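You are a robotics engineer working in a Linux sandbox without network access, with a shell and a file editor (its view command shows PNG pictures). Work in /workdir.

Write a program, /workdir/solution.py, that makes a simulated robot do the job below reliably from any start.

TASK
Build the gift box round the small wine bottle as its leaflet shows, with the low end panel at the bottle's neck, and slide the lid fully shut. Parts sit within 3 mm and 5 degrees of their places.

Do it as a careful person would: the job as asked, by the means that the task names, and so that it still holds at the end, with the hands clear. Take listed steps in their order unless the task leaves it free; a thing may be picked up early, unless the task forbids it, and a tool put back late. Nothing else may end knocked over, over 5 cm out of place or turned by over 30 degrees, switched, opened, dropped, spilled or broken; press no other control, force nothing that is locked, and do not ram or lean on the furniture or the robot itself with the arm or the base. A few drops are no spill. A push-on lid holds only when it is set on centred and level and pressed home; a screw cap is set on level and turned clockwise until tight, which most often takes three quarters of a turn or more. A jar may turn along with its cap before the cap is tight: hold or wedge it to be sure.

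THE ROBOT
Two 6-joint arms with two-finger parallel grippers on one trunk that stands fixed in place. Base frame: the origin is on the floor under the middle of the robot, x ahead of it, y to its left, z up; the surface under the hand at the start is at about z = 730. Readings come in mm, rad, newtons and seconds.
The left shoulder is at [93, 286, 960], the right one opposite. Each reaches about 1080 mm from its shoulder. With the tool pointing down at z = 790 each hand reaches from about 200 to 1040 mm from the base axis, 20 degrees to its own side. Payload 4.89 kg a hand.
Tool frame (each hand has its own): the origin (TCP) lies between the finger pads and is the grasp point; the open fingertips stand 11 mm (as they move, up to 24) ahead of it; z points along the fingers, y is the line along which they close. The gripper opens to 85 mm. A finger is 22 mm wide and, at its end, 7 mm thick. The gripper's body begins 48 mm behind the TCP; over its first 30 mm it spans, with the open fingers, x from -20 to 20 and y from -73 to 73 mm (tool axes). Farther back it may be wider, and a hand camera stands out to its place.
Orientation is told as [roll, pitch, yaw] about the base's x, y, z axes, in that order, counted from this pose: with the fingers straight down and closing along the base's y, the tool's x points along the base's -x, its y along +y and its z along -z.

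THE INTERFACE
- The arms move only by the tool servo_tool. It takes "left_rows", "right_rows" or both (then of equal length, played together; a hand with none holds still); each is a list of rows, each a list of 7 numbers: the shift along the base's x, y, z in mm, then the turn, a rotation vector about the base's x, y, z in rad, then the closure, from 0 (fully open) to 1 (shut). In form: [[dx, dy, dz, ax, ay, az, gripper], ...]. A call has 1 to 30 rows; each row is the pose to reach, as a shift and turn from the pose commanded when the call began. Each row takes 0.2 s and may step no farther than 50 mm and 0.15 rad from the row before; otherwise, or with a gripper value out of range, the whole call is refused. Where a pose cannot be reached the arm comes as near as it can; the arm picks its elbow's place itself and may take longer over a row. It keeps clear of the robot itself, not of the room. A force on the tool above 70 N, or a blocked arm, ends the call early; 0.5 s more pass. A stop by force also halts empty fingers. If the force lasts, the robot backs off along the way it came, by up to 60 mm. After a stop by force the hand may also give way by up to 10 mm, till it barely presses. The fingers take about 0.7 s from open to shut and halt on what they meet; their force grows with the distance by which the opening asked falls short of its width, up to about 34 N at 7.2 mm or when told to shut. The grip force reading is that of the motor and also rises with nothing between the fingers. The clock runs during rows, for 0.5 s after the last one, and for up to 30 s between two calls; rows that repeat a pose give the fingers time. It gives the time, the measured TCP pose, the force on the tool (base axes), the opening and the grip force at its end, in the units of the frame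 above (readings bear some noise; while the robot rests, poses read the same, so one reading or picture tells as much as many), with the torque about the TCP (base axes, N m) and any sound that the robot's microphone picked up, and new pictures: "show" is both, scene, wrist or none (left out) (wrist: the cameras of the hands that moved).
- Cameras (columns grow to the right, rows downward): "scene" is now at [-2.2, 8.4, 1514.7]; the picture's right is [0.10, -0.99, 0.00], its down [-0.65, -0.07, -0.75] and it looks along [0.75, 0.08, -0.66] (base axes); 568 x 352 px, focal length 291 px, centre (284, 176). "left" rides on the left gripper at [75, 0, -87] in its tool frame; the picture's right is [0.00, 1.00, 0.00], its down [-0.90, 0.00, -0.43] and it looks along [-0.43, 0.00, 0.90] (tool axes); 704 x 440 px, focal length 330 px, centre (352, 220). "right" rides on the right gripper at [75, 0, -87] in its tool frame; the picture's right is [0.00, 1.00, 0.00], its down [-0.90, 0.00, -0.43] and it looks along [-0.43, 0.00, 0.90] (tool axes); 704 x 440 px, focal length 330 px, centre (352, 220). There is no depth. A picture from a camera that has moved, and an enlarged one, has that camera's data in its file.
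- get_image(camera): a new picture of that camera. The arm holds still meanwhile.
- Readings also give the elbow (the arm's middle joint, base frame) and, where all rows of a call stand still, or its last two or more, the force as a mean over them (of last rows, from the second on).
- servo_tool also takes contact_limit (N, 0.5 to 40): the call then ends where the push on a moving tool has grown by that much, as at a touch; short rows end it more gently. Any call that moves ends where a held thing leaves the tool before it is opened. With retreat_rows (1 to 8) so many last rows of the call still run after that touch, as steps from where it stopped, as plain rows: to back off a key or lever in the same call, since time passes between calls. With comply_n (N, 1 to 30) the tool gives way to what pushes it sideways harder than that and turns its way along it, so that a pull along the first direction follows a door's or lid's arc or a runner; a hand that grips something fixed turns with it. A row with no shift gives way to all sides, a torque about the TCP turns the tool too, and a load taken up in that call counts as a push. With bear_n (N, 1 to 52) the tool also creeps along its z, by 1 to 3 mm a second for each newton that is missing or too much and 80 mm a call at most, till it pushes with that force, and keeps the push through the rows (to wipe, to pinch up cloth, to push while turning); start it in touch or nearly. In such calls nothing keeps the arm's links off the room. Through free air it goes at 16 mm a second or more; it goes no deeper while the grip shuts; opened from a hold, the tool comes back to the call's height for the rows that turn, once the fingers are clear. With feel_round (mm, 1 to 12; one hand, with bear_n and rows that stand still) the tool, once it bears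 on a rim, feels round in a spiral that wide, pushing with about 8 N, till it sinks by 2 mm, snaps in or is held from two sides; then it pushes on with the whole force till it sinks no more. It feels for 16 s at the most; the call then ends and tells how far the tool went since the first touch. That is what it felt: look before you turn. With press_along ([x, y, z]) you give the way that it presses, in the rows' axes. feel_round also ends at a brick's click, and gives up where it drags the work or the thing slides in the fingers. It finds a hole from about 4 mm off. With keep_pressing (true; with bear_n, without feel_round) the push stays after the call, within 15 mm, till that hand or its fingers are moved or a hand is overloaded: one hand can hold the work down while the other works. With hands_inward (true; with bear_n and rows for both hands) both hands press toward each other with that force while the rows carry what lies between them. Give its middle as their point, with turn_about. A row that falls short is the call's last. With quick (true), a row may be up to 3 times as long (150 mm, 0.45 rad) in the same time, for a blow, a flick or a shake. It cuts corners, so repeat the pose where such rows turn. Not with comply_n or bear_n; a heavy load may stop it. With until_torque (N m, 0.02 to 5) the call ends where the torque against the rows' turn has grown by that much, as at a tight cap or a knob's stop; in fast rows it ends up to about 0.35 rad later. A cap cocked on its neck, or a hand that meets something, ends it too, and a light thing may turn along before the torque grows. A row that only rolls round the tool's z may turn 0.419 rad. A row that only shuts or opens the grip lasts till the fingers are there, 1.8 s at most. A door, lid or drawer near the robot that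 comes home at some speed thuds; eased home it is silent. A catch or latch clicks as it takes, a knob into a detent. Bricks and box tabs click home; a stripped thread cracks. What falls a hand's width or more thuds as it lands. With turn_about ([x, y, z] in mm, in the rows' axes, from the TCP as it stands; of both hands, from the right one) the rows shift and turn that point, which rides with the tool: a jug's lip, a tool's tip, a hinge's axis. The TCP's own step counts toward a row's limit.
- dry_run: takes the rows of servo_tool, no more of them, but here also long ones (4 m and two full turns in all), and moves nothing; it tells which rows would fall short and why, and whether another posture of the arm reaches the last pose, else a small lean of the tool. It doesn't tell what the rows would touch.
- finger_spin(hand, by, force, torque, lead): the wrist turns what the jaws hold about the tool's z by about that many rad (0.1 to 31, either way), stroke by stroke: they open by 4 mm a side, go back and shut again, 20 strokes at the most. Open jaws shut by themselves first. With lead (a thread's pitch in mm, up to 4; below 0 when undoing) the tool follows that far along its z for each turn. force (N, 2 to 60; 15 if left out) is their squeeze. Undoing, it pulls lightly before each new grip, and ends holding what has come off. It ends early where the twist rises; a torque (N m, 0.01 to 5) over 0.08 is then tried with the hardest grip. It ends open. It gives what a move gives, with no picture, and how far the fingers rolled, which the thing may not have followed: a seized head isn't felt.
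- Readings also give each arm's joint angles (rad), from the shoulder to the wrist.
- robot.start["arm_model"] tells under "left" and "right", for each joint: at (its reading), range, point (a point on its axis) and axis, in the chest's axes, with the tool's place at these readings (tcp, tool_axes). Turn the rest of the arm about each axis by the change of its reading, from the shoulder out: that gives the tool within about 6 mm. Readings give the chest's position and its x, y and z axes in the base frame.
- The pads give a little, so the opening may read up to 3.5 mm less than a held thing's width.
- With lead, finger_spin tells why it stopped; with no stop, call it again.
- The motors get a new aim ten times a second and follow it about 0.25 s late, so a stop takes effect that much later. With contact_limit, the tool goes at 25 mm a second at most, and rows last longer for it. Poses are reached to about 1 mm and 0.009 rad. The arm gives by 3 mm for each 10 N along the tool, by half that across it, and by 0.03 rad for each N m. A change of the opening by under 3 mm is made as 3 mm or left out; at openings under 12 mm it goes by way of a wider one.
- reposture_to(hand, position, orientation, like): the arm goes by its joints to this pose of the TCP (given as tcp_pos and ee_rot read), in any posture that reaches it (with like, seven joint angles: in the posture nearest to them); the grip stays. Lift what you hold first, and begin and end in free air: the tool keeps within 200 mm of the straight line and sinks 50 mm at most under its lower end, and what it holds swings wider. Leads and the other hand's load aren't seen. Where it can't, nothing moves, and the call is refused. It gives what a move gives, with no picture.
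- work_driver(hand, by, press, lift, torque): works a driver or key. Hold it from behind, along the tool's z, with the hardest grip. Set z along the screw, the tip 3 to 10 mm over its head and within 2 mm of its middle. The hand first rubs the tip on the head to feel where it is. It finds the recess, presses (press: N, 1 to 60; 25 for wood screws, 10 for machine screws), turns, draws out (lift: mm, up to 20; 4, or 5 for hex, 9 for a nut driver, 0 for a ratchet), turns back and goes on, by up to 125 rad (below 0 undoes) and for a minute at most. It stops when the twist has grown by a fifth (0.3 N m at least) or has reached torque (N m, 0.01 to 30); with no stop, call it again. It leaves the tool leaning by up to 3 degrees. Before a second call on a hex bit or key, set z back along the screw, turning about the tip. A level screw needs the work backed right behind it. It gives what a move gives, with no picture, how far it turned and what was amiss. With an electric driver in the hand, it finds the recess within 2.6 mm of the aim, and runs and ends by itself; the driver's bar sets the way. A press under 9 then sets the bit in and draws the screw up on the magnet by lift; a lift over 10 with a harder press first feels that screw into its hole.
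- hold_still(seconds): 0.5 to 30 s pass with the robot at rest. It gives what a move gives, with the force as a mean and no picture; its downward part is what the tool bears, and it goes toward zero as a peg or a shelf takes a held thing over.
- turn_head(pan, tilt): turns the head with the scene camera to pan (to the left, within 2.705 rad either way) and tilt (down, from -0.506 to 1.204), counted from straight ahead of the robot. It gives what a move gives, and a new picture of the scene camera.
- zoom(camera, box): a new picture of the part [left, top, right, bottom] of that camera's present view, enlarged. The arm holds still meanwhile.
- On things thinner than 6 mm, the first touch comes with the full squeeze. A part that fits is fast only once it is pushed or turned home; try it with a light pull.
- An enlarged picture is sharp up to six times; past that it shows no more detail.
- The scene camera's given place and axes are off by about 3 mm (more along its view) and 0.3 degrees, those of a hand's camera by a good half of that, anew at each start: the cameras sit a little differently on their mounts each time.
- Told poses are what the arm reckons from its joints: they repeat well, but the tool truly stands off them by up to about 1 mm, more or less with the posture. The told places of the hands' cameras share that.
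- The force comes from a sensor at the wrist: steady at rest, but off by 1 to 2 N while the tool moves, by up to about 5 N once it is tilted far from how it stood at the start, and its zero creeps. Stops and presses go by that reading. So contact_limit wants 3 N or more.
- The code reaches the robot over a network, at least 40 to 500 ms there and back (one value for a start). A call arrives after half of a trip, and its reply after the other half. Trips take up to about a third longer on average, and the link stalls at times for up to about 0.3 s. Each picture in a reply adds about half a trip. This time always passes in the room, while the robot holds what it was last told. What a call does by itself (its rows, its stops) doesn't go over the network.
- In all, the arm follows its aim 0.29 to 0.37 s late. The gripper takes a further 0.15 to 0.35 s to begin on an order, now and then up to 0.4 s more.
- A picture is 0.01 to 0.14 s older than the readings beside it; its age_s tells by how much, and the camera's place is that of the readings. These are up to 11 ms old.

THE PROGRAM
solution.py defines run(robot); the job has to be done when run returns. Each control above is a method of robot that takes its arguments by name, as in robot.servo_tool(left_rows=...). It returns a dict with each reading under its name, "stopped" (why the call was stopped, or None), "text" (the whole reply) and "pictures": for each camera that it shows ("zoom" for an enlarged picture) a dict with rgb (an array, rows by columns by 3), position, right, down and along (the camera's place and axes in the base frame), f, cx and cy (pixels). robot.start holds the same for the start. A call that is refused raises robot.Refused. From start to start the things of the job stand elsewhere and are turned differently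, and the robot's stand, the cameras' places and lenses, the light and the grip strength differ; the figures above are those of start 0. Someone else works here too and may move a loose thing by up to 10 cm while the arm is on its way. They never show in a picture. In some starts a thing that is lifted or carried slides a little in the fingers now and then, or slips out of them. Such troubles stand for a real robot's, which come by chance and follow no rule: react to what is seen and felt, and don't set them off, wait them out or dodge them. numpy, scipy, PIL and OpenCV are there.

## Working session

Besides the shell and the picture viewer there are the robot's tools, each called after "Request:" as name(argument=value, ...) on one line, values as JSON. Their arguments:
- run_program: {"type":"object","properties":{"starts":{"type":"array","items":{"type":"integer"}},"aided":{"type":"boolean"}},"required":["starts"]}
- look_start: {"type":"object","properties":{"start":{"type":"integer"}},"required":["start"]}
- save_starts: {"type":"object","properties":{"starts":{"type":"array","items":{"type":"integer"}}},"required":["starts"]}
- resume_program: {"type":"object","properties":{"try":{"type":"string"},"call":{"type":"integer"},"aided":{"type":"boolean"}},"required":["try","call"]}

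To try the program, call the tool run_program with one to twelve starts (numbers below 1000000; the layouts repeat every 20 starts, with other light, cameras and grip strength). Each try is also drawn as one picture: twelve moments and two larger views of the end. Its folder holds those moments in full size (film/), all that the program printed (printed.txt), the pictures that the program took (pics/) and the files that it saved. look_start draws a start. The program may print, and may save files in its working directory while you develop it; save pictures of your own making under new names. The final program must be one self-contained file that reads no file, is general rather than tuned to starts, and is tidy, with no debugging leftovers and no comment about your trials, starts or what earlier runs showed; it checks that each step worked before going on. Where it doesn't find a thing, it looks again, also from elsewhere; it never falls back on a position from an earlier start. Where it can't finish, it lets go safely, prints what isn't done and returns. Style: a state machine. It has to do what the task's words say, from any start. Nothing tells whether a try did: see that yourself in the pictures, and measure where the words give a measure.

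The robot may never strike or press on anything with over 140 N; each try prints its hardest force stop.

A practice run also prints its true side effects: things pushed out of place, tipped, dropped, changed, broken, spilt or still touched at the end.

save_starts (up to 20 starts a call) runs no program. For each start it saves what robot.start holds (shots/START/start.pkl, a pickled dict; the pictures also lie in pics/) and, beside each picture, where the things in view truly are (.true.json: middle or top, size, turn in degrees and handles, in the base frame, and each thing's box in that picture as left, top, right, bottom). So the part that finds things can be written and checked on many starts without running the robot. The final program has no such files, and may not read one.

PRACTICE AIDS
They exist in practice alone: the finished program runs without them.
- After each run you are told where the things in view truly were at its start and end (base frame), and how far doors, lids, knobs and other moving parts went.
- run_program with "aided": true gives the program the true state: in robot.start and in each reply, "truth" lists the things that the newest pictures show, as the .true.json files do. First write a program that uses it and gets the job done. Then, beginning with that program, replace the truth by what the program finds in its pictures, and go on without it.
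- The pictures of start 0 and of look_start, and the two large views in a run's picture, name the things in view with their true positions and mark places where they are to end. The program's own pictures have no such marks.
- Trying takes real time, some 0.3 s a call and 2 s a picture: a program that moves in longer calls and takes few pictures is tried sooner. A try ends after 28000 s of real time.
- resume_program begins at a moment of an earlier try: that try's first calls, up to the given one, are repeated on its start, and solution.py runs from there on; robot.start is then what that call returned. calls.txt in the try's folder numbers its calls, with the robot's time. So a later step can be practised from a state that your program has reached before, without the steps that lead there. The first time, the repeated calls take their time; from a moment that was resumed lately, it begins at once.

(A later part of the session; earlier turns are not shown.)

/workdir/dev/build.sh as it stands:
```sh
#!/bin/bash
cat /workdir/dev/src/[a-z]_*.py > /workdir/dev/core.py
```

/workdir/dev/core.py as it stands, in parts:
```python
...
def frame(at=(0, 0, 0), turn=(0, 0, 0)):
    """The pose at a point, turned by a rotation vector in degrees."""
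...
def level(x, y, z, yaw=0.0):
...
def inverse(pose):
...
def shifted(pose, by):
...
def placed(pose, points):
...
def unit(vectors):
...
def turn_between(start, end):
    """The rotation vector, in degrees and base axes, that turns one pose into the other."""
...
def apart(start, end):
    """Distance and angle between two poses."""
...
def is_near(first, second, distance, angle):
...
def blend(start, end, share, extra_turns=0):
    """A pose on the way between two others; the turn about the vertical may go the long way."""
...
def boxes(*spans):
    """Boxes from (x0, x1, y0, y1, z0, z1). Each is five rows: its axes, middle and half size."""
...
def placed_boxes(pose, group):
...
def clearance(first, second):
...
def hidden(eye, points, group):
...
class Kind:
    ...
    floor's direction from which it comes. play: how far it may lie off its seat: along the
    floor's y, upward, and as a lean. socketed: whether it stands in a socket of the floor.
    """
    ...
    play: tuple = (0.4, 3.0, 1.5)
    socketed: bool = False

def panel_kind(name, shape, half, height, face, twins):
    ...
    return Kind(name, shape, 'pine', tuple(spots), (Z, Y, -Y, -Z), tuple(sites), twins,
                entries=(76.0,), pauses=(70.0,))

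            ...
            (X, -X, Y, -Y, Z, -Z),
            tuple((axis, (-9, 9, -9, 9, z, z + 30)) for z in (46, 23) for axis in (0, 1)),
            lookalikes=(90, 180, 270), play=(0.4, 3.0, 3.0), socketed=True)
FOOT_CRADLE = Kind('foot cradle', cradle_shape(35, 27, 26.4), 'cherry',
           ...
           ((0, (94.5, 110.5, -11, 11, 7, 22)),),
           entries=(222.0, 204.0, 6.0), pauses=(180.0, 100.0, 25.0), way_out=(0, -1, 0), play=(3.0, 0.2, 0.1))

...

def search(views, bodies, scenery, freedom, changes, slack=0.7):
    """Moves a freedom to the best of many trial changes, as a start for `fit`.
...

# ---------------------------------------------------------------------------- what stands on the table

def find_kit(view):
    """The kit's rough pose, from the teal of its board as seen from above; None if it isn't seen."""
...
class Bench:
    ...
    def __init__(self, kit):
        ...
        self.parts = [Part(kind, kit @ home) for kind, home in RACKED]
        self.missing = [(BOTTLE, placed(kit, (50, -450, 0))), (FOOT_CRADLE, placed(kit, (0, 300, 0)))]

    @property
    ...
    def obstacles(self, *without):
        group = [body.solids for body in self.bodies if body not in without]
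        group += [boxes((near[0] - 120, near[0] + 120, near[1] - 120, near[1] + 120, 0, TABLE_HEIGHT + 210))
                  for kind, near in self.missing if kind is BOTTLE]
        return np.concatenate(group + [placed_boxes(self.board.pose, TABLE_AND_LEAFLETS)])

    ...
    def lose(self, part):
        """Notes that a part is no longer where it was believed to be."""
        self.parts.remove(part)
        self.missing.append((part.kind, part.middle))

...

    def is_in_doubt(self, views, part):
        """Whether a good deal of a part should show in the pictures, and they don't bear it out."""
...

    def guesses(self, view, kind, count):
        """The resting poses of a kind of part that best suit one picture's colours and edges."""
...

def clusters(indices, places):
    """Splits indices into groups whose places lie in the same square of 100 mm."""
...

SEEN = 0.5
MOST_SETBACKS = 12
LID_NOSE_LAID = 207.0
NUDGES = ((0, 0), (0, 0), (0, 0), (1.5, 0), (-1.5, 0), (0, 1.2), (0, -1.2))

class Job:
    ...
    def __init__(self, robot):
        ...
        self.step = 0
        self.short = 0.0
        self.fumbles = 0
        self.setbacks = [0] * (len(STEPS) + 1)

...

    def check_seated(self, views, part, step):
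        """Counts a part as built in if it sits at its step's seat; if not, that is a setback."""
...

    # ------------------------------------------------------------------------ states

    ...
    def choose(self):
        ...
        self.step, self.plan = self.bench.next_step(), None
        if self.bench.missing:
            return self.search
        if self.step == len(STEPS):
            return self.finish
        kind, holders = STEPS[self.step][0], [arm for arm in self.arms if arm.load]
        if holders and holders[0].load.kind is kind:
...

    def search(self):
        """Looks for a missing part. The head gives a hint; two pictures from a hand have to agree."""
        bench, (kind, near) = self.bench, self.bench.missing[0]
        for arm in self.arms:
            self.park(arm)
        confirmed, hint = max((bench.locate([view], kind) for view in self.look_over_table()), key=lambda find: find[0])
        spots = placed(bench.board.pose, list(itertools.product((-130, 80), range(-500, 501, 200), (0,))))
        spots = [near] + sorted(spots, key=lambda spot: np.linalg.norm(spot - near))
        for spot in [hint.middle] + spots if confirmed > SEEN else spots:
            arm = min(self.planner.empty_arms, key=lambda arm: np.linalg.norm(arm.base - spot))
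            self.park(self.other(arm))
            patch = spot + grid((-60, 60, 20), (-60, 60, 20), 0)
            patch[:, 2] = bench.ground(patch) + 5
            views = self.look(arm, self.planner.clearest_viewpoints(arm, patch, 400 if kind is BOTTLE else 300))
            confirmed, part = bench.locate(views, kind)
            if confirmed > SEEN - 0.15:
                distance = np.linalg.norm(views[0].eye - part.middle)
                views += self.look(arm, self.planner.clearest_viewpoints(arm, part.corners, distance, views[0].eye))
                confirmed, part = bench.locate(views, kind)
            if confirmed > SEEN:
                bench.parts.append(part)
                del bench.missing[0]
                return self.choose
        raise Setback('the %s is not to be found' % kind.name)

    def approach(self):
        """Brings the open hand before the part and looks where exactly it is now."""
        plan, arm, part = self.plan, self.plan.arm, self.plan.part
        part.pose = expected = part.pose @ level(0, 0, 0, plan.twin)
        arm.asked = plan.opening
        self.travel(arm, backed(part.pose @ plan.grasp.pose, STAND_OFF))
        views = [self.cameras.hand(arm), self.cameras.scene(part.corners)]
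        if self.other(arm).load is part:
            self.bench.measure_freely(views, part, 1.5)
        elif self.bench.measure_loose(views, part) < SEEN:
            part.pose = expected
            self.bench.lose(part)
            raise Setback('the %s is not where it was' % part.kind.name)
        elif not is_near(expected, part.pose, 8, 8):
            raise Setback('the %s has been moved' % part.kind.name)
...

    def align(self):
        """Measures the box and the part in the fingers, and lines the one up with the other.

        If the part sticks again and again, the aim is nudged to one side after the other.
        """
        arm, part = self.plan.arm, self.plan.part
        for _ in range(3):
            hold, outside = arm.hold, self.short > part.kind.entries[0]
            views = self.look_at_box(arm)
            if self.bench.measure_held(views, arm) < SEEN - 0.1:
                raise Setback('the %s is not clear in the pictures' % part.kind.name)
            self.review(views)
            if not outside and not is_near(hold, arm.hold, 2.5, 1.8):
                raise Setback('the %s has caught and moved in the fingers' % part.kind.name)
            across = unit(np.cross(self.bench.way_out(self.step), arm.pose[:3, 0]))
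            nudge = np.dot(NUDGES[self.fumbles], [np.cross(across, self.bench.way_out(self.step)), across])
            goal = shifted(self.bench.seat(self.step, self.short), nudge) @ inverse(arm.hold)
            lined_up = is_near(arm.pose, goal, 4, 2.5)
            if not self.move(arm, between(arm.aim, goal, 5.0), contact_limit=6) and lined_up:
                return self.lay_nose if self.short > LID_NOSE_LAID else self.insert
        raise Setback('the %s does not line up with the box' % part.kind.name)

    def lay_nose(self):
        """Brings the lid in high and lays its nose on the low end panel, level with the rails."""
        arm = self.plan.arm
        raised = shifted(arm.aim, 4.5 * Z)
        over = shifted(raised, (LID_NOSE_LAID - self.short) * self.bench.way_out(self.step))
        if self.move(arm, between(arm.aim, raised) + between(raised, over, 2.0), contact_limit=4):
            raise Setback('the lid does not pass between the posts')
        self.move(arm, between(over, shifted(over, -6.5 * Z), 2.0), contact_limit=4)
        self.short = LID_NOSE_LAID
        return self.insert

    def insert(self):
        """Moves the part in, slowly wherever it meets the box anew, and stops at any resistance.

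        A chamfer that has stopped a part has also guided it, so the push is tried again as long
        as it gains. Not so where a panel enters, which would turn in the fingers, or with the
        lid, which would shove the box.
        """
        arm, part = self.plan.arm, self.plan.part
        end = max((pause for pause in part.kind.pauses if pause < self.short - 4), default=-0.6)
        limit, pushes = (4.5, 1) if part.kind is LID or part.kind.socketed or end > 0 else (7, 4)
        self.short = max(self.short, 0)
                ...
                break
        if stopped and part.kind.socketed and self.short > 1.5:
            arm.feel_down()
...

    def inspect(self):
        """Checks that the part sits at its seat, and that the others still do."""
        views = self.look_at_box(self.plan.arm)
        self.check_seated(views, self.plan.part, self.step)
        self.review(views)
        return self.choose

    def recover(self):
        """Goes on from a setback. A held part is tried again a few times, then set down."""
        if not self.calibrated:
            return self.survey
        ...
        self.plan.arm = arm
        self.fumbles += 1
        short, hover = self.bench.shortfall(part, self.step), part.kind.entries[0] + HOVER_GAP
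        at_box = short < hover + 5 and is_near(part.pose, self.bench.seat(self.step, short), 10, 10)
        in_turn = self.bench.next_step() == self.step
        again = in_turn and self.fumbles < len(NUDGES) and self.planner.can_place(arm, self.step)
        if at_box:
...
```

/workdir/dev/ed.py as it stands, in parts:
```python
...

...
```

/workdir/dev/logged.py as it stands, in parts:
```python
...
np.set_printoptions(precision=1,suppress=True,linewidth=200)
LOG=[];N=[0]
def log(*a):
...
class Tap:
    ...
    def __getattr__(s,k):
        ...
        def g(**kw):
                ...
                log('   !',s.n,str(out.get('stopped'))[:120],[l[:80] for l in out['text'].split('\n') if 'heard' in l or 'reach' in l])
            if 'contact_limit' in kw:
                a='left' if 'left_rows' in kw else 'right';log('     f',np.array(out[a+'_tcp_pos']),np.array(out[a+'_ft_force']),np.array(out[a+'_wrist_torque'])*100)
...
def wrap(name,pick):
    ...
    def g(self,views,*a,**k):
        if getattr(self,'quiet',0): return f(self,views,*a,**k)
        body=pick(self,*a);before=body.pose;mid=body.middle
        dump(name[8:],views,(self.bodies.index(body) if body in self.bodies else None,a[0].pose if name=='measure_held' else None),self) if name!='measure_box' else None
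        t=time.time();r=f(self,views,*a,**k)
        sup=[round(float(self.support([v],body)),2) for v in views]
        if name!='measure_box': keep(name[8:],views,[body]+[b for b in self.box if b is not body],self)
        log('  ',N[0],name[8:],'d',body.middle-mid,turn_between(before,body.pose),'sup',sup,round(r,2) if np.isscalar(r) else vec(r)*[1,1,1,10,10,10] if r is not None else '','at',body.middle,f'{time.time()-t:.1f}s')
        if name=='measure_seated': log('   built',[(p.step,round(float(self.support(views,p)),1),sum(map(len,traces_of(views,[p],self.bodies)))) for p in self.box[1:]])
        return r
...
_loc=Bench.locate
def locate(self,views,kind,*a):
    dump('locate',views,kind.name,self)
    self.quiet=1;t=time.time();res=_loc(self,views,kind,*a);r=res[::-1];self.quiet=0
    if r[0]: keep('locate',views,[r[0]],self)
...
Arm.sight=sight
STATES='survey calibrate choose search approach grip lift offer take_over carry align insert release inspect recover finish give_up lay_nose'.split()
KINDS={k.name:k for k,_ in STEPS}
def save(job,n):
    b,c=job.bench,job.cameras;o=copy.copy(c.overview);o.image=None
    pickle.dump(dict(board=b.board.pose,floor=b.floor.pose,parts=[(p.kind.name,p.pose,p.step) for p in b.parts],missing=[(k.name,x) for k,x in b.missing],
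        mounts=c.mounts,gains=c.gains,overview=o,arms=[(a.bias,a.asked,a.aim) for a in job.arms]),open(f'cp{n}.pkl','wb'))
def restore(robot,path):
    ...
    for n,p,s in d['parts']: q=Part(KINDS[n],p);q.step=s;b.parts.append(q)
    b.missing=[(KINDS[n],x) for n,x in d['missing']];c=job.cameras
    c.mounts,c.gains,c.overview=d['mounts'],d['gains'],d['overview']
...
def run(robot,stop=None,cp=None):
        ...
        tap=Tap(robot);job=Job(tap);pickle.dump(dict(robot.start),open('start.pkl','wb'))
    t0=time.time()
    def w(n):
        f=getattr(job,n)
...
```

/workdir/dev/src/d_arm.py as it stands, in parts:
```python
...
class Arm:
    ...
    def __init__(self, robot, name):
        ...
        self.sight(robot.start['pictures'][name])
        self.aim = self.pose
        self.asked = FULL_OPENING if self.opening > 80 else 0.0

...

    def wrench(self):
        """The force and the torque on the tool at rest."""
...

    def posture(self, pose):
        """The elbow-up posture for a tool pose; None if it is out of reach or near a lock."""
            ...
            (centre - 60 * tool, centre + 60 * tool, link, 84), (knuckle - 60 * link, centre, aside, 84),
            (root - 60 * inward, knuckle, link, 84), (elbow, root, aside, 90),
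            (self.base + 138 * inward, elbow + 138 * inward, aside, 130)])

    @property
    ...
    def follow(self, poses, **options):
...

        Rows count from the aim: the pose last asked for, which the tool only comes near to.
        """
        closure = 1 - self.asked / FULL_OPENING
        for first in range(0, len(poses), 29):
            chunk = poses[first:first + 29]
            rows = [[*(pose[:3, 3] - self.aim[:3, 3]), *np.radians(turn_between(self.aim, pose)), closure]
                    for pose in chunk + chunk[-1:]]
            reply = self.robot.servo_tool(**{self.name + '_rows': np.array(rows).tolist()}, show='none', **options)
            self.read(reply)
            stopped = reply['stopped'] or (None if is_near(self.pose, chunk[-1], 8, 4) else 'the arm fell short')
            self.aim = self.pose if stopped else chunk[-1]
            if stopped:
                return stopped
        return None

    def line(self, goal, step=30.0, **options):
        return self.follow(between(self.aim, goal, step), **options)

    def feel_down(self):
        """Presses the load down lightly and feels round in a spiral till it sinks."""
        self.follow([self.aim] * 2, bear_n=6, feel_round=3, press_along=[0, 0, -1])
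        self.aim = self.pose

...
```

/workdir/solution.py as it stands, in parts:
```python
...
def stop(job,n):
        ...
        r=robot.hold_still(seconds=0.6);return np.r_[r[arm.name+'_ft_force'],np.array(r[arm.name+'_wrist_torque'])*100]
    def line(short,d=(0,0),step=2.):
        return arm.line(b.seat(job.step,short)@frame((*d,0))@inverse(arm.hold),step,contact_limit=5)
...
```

```bash
cd /workdir/dev; cat > /tmp/q.py <<'E'
import re,numpy as np,sys
np.set_printoptions(precision=2,suppress=True)
for run in sys.argv[1:]:
    last=None;D={}
    for l in open(f'/workdir/runs/{run}/log.txt'):
        t=l.split()
        if l.startswith('      e '): last=(t[1],t[3],int(t[2]))
        elif l.startswith('   !'): last=None;print('stop',end=' ')
        elif l.startswith('      b ') and last and last[0]==t[1]:
            v=re.findall(r'\[.*?\]',l);D.setdefault((t[1],last[1],last[2]>20),[]).append(eval(v[1])+eval(v[2]));last=None
    print()
    for k,v in sorted(D.items()): print(run,k,len(v),np.mean(v,0),np.std(v,0))
E
python /tmp/q.py 026_start29; grep -E "^      b l|^[a-z]|^   !" ../runs/026_start29/log.txt | awk '/^align step 9/{on=1} on' | head -16 | cut -c1-110
```

```text
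stop 
026_start29 ('l', 'fast', False) 2 [ 0.22 -0.01  0.04 -0.05  0.13  0.04] [0.06 0.33 0.01 0.12 0.05 0.01]
026_start29 ('l', 'fast', True) 25 [-0.15 -0.2  -0.13 -0.01 -0.    0.05] [0.21 0.26 0.28 0.14 0.15 0.15]
026_start29 ('l', 'slow', False) 20 [-0.13  0.01 -0.07  0.02 -0.05  0.1 ] [0.29 0.31 0.27 0.15 0.12 0.12]
026_start29 ('r', 'fast', False) 2 [ 0.02 -0.22 -0.38 -0.12  0.11 -0.16] [0.27 0.12 0.25 0.21 0.   0.04]
026_start29 ('r', 'fast', True) 19 [-0.05 -0.13 -0.28 -0.08  0.04 -0.02] [0.26 0.32 0.4  0.11 0.14 0.12]
026_start29 ('r', 'slow', True) 3 [ 0.17 -0.02 -0.1   0.15  0.09  0.06] [0.19 0.18 0.21 0.21 0.16 0.09]
align step 9 call 277 t 482 real 741
      b l [0.54, 0.66, 0.07] 179 [-0.35, -0.31, -0.2] [0.02, 0.16, -0.27]
      b l [0.53, 0.67, 0.08] -179 [-0.46, -0.03, -0.17] [0.22, 0.01, 0.2]
      b l [0.52, 0.67, 0.08] -179 [-0.77, -0.19, -0.24] [0.32, 0.01, 0.22]
      b l [0.51, 0.67, 0.08] -179 [-0.42, 0.24, -0.03] [0.3, -0.02, 0.21]
      b l [0.51, 0.67, 0.07] -179 [-0.47, -0.37, -0.15] [0.08, -0.05, 0.21]
      b l [0.51, 0.67, 0.08] -179 [-0.32, 0.09, -0.16] [0.11, 0.0, 0.22]
      b l [0.51, 0.67, 0.07] -179 [-0.28, 0.31, -0.61] [-0.0, 0.0, 0.22]
      b l [0.5, 0.67, 0.07] -179 [-0.18, -0.23, 0.12] [0.06, 0.16, 0.22]
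   ! 329 stopped in row 9 (left hand): the force on the tool changed by as much as was asked; the commanded po
insert step 9 call 342 t 559 real 865
align step 9 call 343 t 561 real 869
      b l [0.51, 0.67, 0.08] -179 [0.09, 0.49, -0.19] [-0.15, -0.28, 0.14]
insert step 9 call 346 t 563 real 874
release step 9 call 347 t 568 real 883
inspect step 9 call 349 t 571 real 888
```

```bash
cd /workdir/dev; ls ../runs/026_start24/film; python -c "
import cv2
a=cv2.imread('../runs/026_start24/film.png');print(a.shape)
cv2.imwrite('/tmp/a.png',a[a.shape[0]*52//100:])"
```

```text
00_0s.png
01_40s.png
02_94s.png
03_141s.png
04_203s.png
05_301s.png
06_483s.png
07_687s.png
08_898s.png
09_1060s.png
10_1258s.png
11_1443s.png
(1000, 1280, 3)
```

View /tmp/a.png

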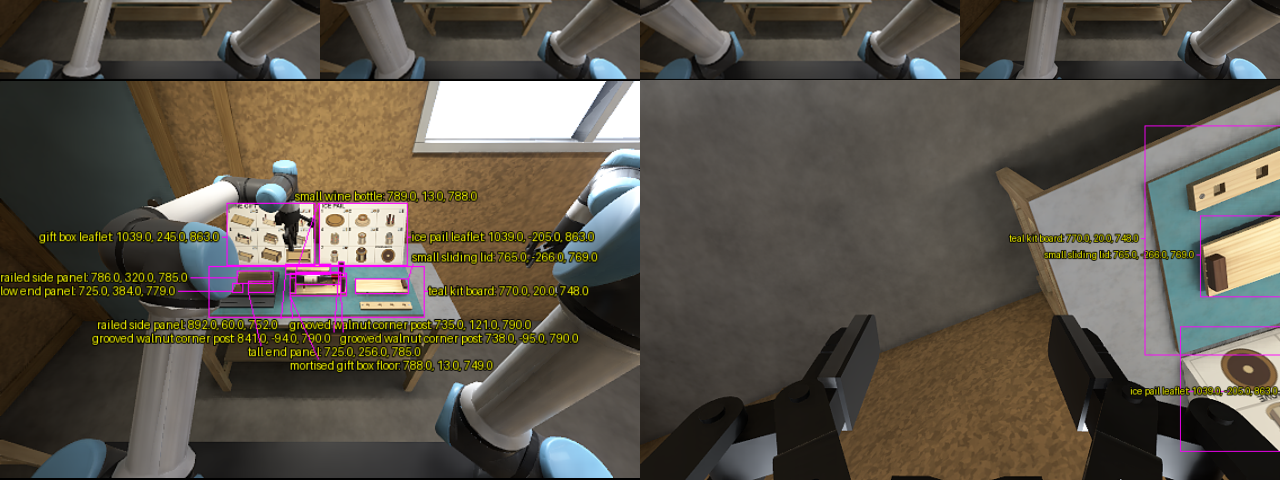

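```bash
cd /workdir/dev; cat > /tmp/q.py <<'E'
import sys; sys.path.insert(0,'/workdir/dev')
from replay import *
import re
def draw(v,solids):
    im=np.clip(v.image,0,255).astype(np.uint8)[:,:,::-1].copy()
    ys,xs=np.mgrid[0:v.size[1]:3,0:v.size[0]:3];px=np.stack([xs,ys],-1).reshape(-1,2)
    pts=v.eye+1500*unit(((px-v.centre)/v.focal)@v.pose[:3,:2].T+v.pose[:3,2])
    h=hidden(v.eye,pts,solids)
    for p in px[h]: im[p[1],p[0]]=(0,0,255)
    return im
ims=[]
for s in (0,3,5,9):
    r=FakeRobot(s);arms=[Arm(r,'left'),Arm(r,'right')];c=Cameras(r,arms);v=c.overview
    ims.append(draw(v,v.robot_solids))
for f in ('026_start20/m031_held.pkl','021_start29/m027_loose.pkl'):
    views,b,a=load('/workdir/runs/'+f);ims.append(draw(views[1],views[1].robot_solids))
sheet(ims,'/tmp/a.png',1720)
E
python /tmp/q.py
```

```text
(no output)
```

View /tmp/a.png

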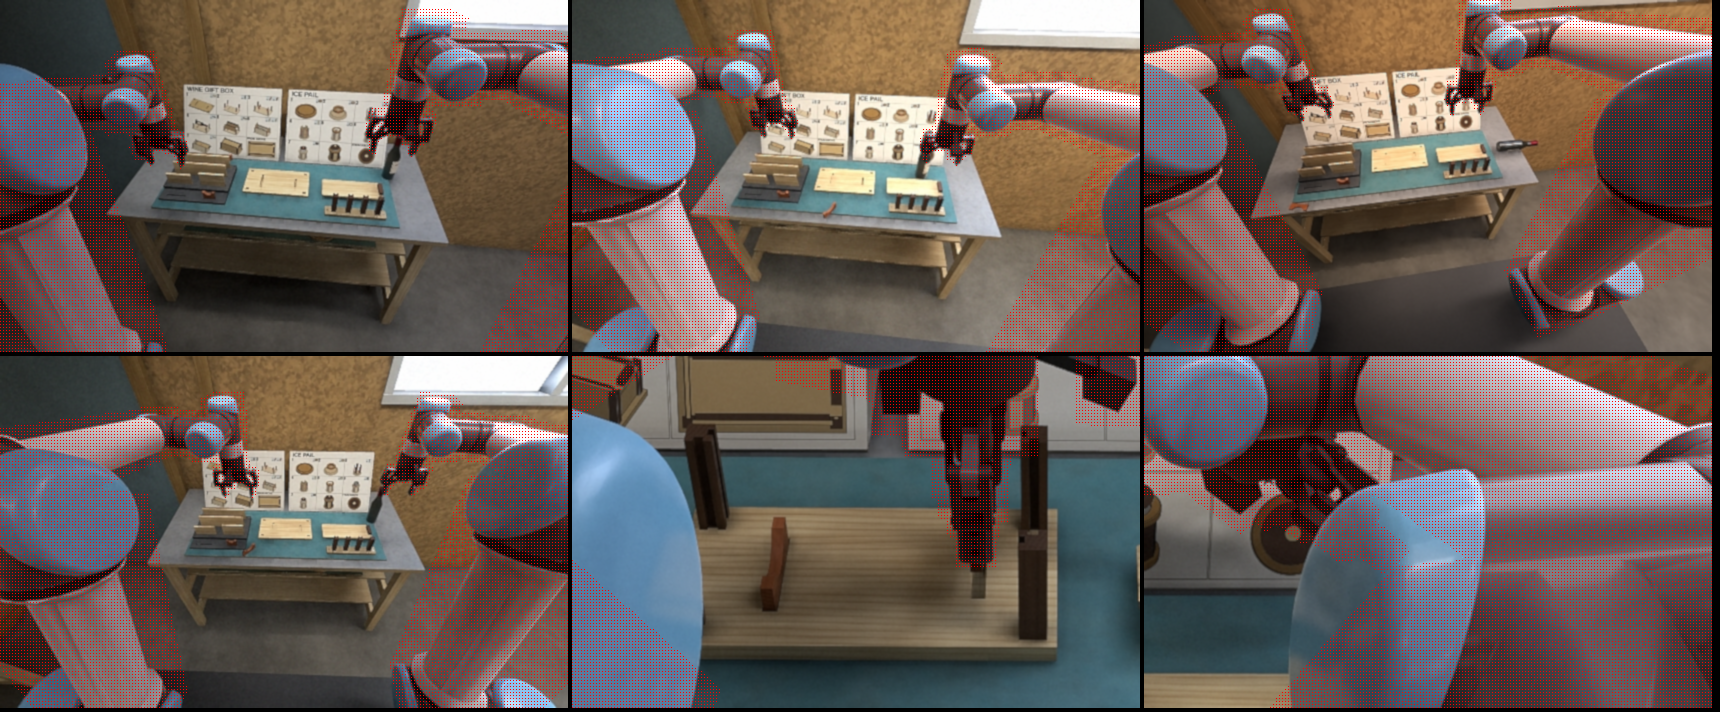

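```bash
cd /workdir/dev; cat > /tmp/e4.py <<'E'
import sys; sys.path.insert(0,'/workdir/dev')
from ed import *
sub('d','''(elbow, root, aside, 90),
            (self.base + 138 * inward, elbow + 138 * inward, aside, 130)])''','''(elbow, root, aside, 90),
            (elbow - 45 * inward, elbow + 205 * inward, line, 120),
            (self.base + 138 * inward, elbow + 138 * inward, aside, 130)])''')
sub('d','''        self.aim = self.pose
        self.asked''','''        self.aim, self.checks = self.pose, 3
        self.asked''')
cut('d','    def wrench(','    def posture(','''    def check_aim(self):
        """In free air the tool stands at its aim, give or take; the mean of such checks tells the aim."""
        self.checks += 1
        self.aim = blend(self.aim, self.pose, 1 / self.checks)

    def upward_force(self):
        reply = self.robot.hold_still(seconds=0.8)
        return reply[self.name + '_ft_force'][2]

''')
cut('d','''        Rows count from the aim''','    def line(','''        Rows count from the aim: the pose last asked for, which the tool only comes near to.
        After a stop the aim is known only roughly.
        """
        closure = 1 - self.asked / FULL_OPENING
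        for first in range(0, len(poses), 29):
            chunk = poses[first:first + 29]
            rows = [[*(pose[:3, 3] - self.aim[:3, 3]), *np.radians(turn_between(self.aim, pose)), closure]
                    for pose in chunk + chunk[-1:]]
            reply = self.robot.servo_tool(**{self.name + '_rows': np.array(rows).tolist()}, show='none', **options)
            self.read(reply)
            stopped = reply['stopped'] or (None if is_near(self.pose, chunk[-1], 10, 5) else 'the arm fell short')
            if stopped:
                self.aim, self.checks = self.pose, 0
                return stopped
            self.aim = chunk[-1]
        if not options and np.linalg.norm(rows[-1][:3]) > 20:
            self.check_aim()
        return None

''')
sub('d','''press_along=[0, 0, -1])
        self.aim = self.pose''','''press_along=[0, 0, -1])
        self.aim, self.checks = self.pose, 0''')
sub('b',"entries=(76.0,), pauses=(70.0,))","entries=(76.0,), pauses=(79.5,), joint='grooves')")
sub('b',"socketed=True","joint='socket'",0)
sub('b',"socketed: bool = False","joint: str = 'cradles'")
sub('b',"socketed: whether it stands in a socket of the floor.","joint: what holds it in the box.")
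sub('b',"play=(3.0, 0.2, 0.1))","play=(3.0, 0.2, 0.1),\n           joint='rails')")
# bench
sub('e',"""        self.missing = [(BOTTLE, placed(kit, (50, -450, 0))), (FOOT_CRADLE, placed(kit, (0, 300, 0)))]
""","""        self.missing = [Part(BOTTLE, kit @ frame((80, -390, BOARD_TOP))), Part(FOOT_CRADLE, kit @ frame((0, 300, 0)))]
        self.doubted = []
""")
sub('e',"""        group += [boxes((near[0] - 120, near[0] + 120, near[1] - 120, near[1] + 120, 0, TABLE_HEIGHT + 210))
                  for kind, near in self.missing if kind is BOTTLE]
""","""        group += [placed_boxes(level(*part.middle[:2], TABLE_HEIGHT), boxes((-130, 130, -130, 130, 0, 210)))
                  for part in self.missing if part.kind is BOTTLE]
""")
sub('e',"""        self.parts.remove(part)
        self.missing.append((part.kind, part.middle))""","""        self.parts.remove(part)
        self.missing.append(part)""")
cut('e','    def is_in_doubt(','    def guesses(','''    def is_in_sight(self, views, part):
        return sum(map(len, traces_of(views, [part], self.bodies))) > 50

    def seating(self, views, part):
        """Where the pictures show a built part, with their support, and whether that is at its seat."""
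        seat, middle = part.pose, part.middle
        confirmed = self.measure_seated(views, part)
        found, sits = part.pose, np.linalg.norm(part.middle - middle) < 2.4 and apart(seat, part.pose)[1] < 3
        part.pose = seat
        return found, confirmed, sits and confirmed > SEEN

''')
sub('g',"SEEN = 0.5\n","")
sub('e',"def find_kit(view):","SEEN = 0.5\n\n\ndef find_kit(view):")
sub('e',"stands on the table\n\nSEEN","stands on the table\n\nSEEN")
cut('e','    def locate(','def clusters(','''    def locate(self, views, lost):
        """Searches pictures of one place for a lost part; gives its least support in them, and the find.

        It may still be where it was. Two pictures also tell a part that rests askew on something.
        """
        if not views:
            return 0.0, None
        obstacles = np.concatenate([body.solids for body in self.bodies])
        finds = [(0.0, Part(lost.kind, lost.pose))]
        self.measure_loose(views, finds[0][1], 4.0)
        for view in views:
            for pose in self.guesses(view, lost.kind, 6):
                resting = Part(lost.kind, pose)
                self.measure_loose([view], resting, 4.0)
                options = [(0.03, resting)]
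                if len(views) > 1:
                    options.append((0.12, Part(lost.kind, resting.pose)))
                    self.measure_loose(views, resting, 4.0)
                    self.measure_freely(views, options[1][1], 6.0)
                finds += [(doubt, part) for doubt, part in options if clearance(part.solids, obstacles) > -4]
        rated = [(min(self.support([view], part) for view in views) - doubt, part) for doubt, part in finds]
        return max(rated, key=lambda find: find[0])


''')
# job
cut('g','    def check_seated(','    # ------------------------------------------------------------------------ states','''    def look_again(self, arm, part, views):
        """Adds a picture of a part from another side."""
        distance = np.linalg.norm(views[0].eye - part.middle)
        return views + self.look(arm, self.planner.clearest_viewpoints(arm, part.corners, distance, views[0].eye))

    def free_hand_for(self, point):
        """The empty hand that is nearest to a point, with the other one out of its way."""
        arm = min(self.planner.empty_arms, key=lambda arm: np.linalg.norm(arm.base - point))
        self.park(self.other(arm))
        return arm

''')
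sub('g',"""        if self.bench.missing:
            return self.search
""","""        if self.bench.missing:
            return self.search
        if self.bench.doubted:
            return self.review
""")
cut('g','    def search(','    def approach(','''    def search(self):
        """Looks for a missing part. The head gives a hint; two pictures from a hand have to agree."""
        bench, lost = self.bench, self.bench.missing[0]
        for arm in self.arms:
            self.park(arm)
        confirmed, hint = max((bench.locate([view], lost) for view in self.look_over_table()), key=lambda find: find[0])
        spots = placed(bench.board.pose, list(itertools.product((-130, 80), range(-500, 501, 200), (0,))))
        spots = [lost.middle] + sorted(spots, key=lambda spot: np.linalg.norm(spot - lost.middle))
        for spot in [hint.middle] + spots if confirmed > SEEN else spots:
            arm = self.free_hand_for(spot)
            patch = spot + grid((-60, 60, 20), (-60, 60, 20), 0)
            patch[:, 2] = bench.ground(patch) + 5
            views = self.look(arm, self.planner.clearest_viewpoints(arm, patch, 400 if lost.kind is BOTTLE else 300))
            confirmed, part = bench.locate(views, lost)
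            if confirmed > SEEN - 0.2:
                confirmed, part = bench.locate(self.look_again(arm, part, views), lost)
            if confirmed > SEEN:
                bench.missing.remove(lost)
                bench.parts.append(part)
                return self.choose
        raise Setback('the %s is not to be found' % lost.kind.name)

    def review(self):
        """Takes a clear look at a built part that was in doubt; if it doesn't sit, it is built in anew."""
        part = self.bench.doubted.pop()
        arm = self.free_hand_for(part.middle)
        views = self.look(arm, self.planner.clearest_viewpoints(arm, part.corners, 250))
        if views and self.bench.is_in_sight(views, part):
            views = self.look_again(arm, part, views)
            self.bench.measure_box(views)
            found, confirmed, sits = self.bench.seating(views, part)
            if not sits:
                part.step, part.pose = None, found
                if confirmed < SEEN:
                    self.bench.lose(part)
                raise Setback('the %s does not sit in its place' % part.kind.name)
        return self.choose

''')
cut('g','    def align(','    def lay_nose(','''    def align(self):
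        """Measures the box and the part in the fingers, and lines the one up with the other."""
        arm, part = self.plan.arm, self.plan.part
        outside = self.short > part.kind.entries[0]
        for _ in range(4):
            hold, views = arm.hold, self.look_at_box(arm)
            if self.bench.measure_held(views, arm) < SEEN - 0.1:
                raise Setback('the %s is not clear in the pictures' % part.kind.name)
            if part.kind.joint in ('grooves', 'rails'):
                self.check_posts(views)
            if outside:
                arm.check_aim()
            elif not is_near(hold, arm.hold, 2.5, 1.8):
                raise Setback('the %s has caught and moved in the fingers' % part.kind.name)
            goal = shifted(self.bench.seat(self.step, self.short), self.nudge) @ inverse(arm.hold)
            lined_up = is_near(arm.pose, goal, 4, 2.5)
            if not self.move(arm, between(arm.aim, goal, 5.0), contact_limit=6) and lined_up:
                break
        else:
            raise Setback('the %s does not line up with the box' % part.kind.name)
        if outside and part.kind.joint == 'rails':
            return self.lay_nose
        if outside and part.kind.joint == 'grooves' and self.short < part.kind.pauses[0] + 4:
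            return self.find_grooves
        return self.insert

    def find_grooves(self):
        """Dips a panel between the posts, here and there, till nothing bears it up.

        Pushed any farther onto a post's top, it would turn in the fingers and drag the post over.
        """
        arm, kind = self.plan.arm, self.plan.part.kind
        middle = arm.aim
        for nudge in NUDGES:
            self.nudge = self.bench.seat(self.step)[:3, :2] @ nudge
            pose = above = shifted(middle, self.nudge)
            self.move(arm, [above])
            free = arm.upward_force()
            for short in kind.entries[0] - np.array(DIPS):
                self.move(arm, between(pose, pose := shifted(above, (short - self.short) * Z), 1.5))
                if arm.upward_force() > free + 1.7:
                    break
            else:
                self.short = short
                return self.align
            self.move(arm, between(pose, above, 3.0))
        raise Setback('the %s does not find its grooves' % kind.name)

''')
sub('g',"NUDGES = ((0, 0), (0, 0), (0, 0), (1.5, 0), (-1.5, 0), (0, 1.2), (0, -1.2))","""MOST_FUMBLES = 5
NUDGES = ((0, 0), (0, 0.9), (0, -0.9), (0.9, 0), (-0.9, 0), (0, 1.7), (0, -1.7))
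DIPS = (2.5, 4.5)""")
sub('g',"len(NUDGES)","MOST_FUMBLES",0)
sub('g',"        self.short = 0.0\n","        self.short, self.nudge = 0.0, np.zeros(3)\n")
sub('g',"""        self.fumbles = 0
        if self.other""","""        self.fumbles, self.nudge = 0, np.zeros(3)
        if self.other""")
sub('g',"        self.fumbles += 1\n","        self.fumbles, self.nudge = self.fumbles + 1, np.zeros(3)\n")
sub('g',"    def look_again(",'''    def check_posts(self, views):
        """A post that the pictures clearly show pushed over is a setback."""
        for post in (part for part in self.bench.box[1:] if part.kind is POST and self.bench.is_in_sight(views, part)):
            _, confirmed, sits = self.bench.seating(views, post)
            if confirmed > 0.7 and not sits:
                self.bench.doubted.append(post)
                raise Setback('a corner post has been pushed over')

    def look_again(''')
sub('g',"(4.5, 1) if part.kind is LID or part.kind.socketed or end > 0 else (7, 4)","(4.5, 1) if part.kind is LID or end > 0 else (7, 4)")
sub('g',"part.kind.socketed and self.short > 1.5","part.kind.joint == 'socket' and self.short > 2")
cut('g','    def inspect(','    def recover(','''    def inspect(self):
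        """Counts the part as built in, and notes each one that the pictures don't show at its seat."""
        views, placed_part = self.look_at_box(self.plan.arm), self.plan.part
        placed_part.step, placed_part.pose = self.step, self.bench.seat(self.step)
        for part in self.bench.box[1:]:
            if (part is placed_part or self.bench.is_in_sight(views, part)) and not self.bench.seating(views, part)[2]:
                self.bench.doubted.append(part)
        return self.choose

''')
sub('g',"        in_turn = self.bench.next_step() == self.step\n","        in_turn = not self.bench.doubted\n")
sub('g',"""        if self.fumbles >= MOST_FUMBLES:
            self.set_down(arm)
        elif in_turn:
            return self.offer
        return self.choose""","""        if self.fumbles >= MOST_FUMBLES:
            self.set_down(arm)
        elif in_turn:
            return self.offer
        self.park(arm)
        return self.choose""")
L='/workdir/dev/logged.py'
sub(L,"def locate(self,views,kind,*a):\n    dump('locate',views,kind.name,self)","def locate(self,views,lost,*a):\n    kind=lost.kind;dump('locate',views,(kind.name,lost.pose),self)")
sub(L,"_loc(self,views,kind,*a)","_loc(self,views,lost,*a)")
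sub(L," finish give_up"," finish review find_grooves give_up")
sub(L,"missing=[(k.name,x) for k,x in b.missing]","missing=[(p.kind.name,p.pose) for p in b.missing],doubted=[b.parts.index(p) for p in b.doubted]")
sub(L,"b.missing=[(KINDS[n],x) for n,x in d['missing']];","b.missing=[Part(KINDS[n],x) for n,x in d['missing']];b.doubted=[b.parts[i] for i in d.get('doubted',[])];")
sub(L,"""        body=pick(self,*a);before=body.pose;mid=body.middle
""","""        body=pick(self,*a);before=body.pose;mid=body.middle
        if name=='measure_seated' and JOB[0].plan and body is not JOB[0].plan.part:
            r=f(self,views,*a,**k);d=body.middle-mid;t=turn_between(before,body.pose)
            if np.linalg.norm(d)>1.3 or np.linalg.norm(t)>1.6 or r<.6:
                dump('old',views,(self.bodies.index(body),None),self);keep('old',views,[body],self);log('  ',N[0],'old',body.step,'d',d,t,round(r,2))
            return r
""")
sub(L,"LOG=[];N=[0]","LOG=[];N=[0];JOB=[None]")
sub(L,"    t0=time.time()\n","    t0=time.time();JOB[0]=job\n")
cut2=open(L).read().split('\n');open(L,'w').write('\n'.join(l for l in cut2 if "log('   built'" not in l))
sub(L,"            if 'contact_limit' in kw:","""            if k=='hold_still': log('     w',*[(out[a+'_ft_force'][2],out.get(a+'_mean force',[0,0,'-'])[2]) for a in ('left','right')])
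            if 'contact_limit' in kw:""")
E
python /tmp/e4.py; bash build.sh; cp shim.py ../solution.py; cat ../solution.py; python -c "import logged"; cat > brief.py <<'E'
import sys,re,glob,numpy as np
for a in sys.argv[1:]:
  for d in sorted(glob.glob('/workdir/runs/'+a+'*')):
    print('==',d.split('/')[-1]);st='';pk=[]
    for l in open(d+'/log.txt'):
        l=l.rstrip()
        if not l.startswith(' '):
            if pk: print(' ',st,pk) if len(pk)>3 else 0;pk=[]
            st=' '.join(l.split()[:5:2]);
            if l.startswith('review'): print(' ',st)
            continue
        m=re.match(r'\s+(\d+) (\w+) d \[(.*?)\] \[(.*?)\] sup (\[.*?\]) (\S*)',l)
        if l.startswith('     w '):
            v=eval('['+l[7:].replace(') (','),(')+']');pk.append(v[arm=='right'][0])
        if '   plan' in l: arm='right' if ' right ' in l else 'left'
        if m:
            k=m.group(2);dd=np.array(m.group(3).split(),float);r=np.array(m.group(4).split(),float)
            if k in('kit','head'): continue
            if np.linalg.norm(dd)>(1.7 if k=='seated' else 3.5) or np.linalg.norm(r)>2.5 or float(m.group(6))<.65: print(' ',st,re.sub(r'\s+',' ',l).split(' at ')[0][:125])
        elif 'SETBACK' in l or ' old ' in l: print(' ',st,re.sub(r'\s+',' ',l)[:95])
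        elif l.startswith('   !') and 'changed by as much' not in l: print(' ',st,re.sub(r'\s+',' ',l)[22:70])
        elif 'locate 2' in l and (not st.startswith('search 0') or float(l.split()[-2])<.65):
            print(' ',st,re.sub(r'\s+',' ',l)[:120])
        elif 'plan' in l and (float(l.split('cost')[1].split()[0])>6 or 'False' in l): print(' ',st,re.sub(r'\s+',' ',l))
    print('  end',st)
E
```

```text
import sys; sys.path.insert(0,'/workdir/dev')
import logged
def run(robot):
    logged.run(robot,lambda job,n:sum(job.setbacks)>10)
```

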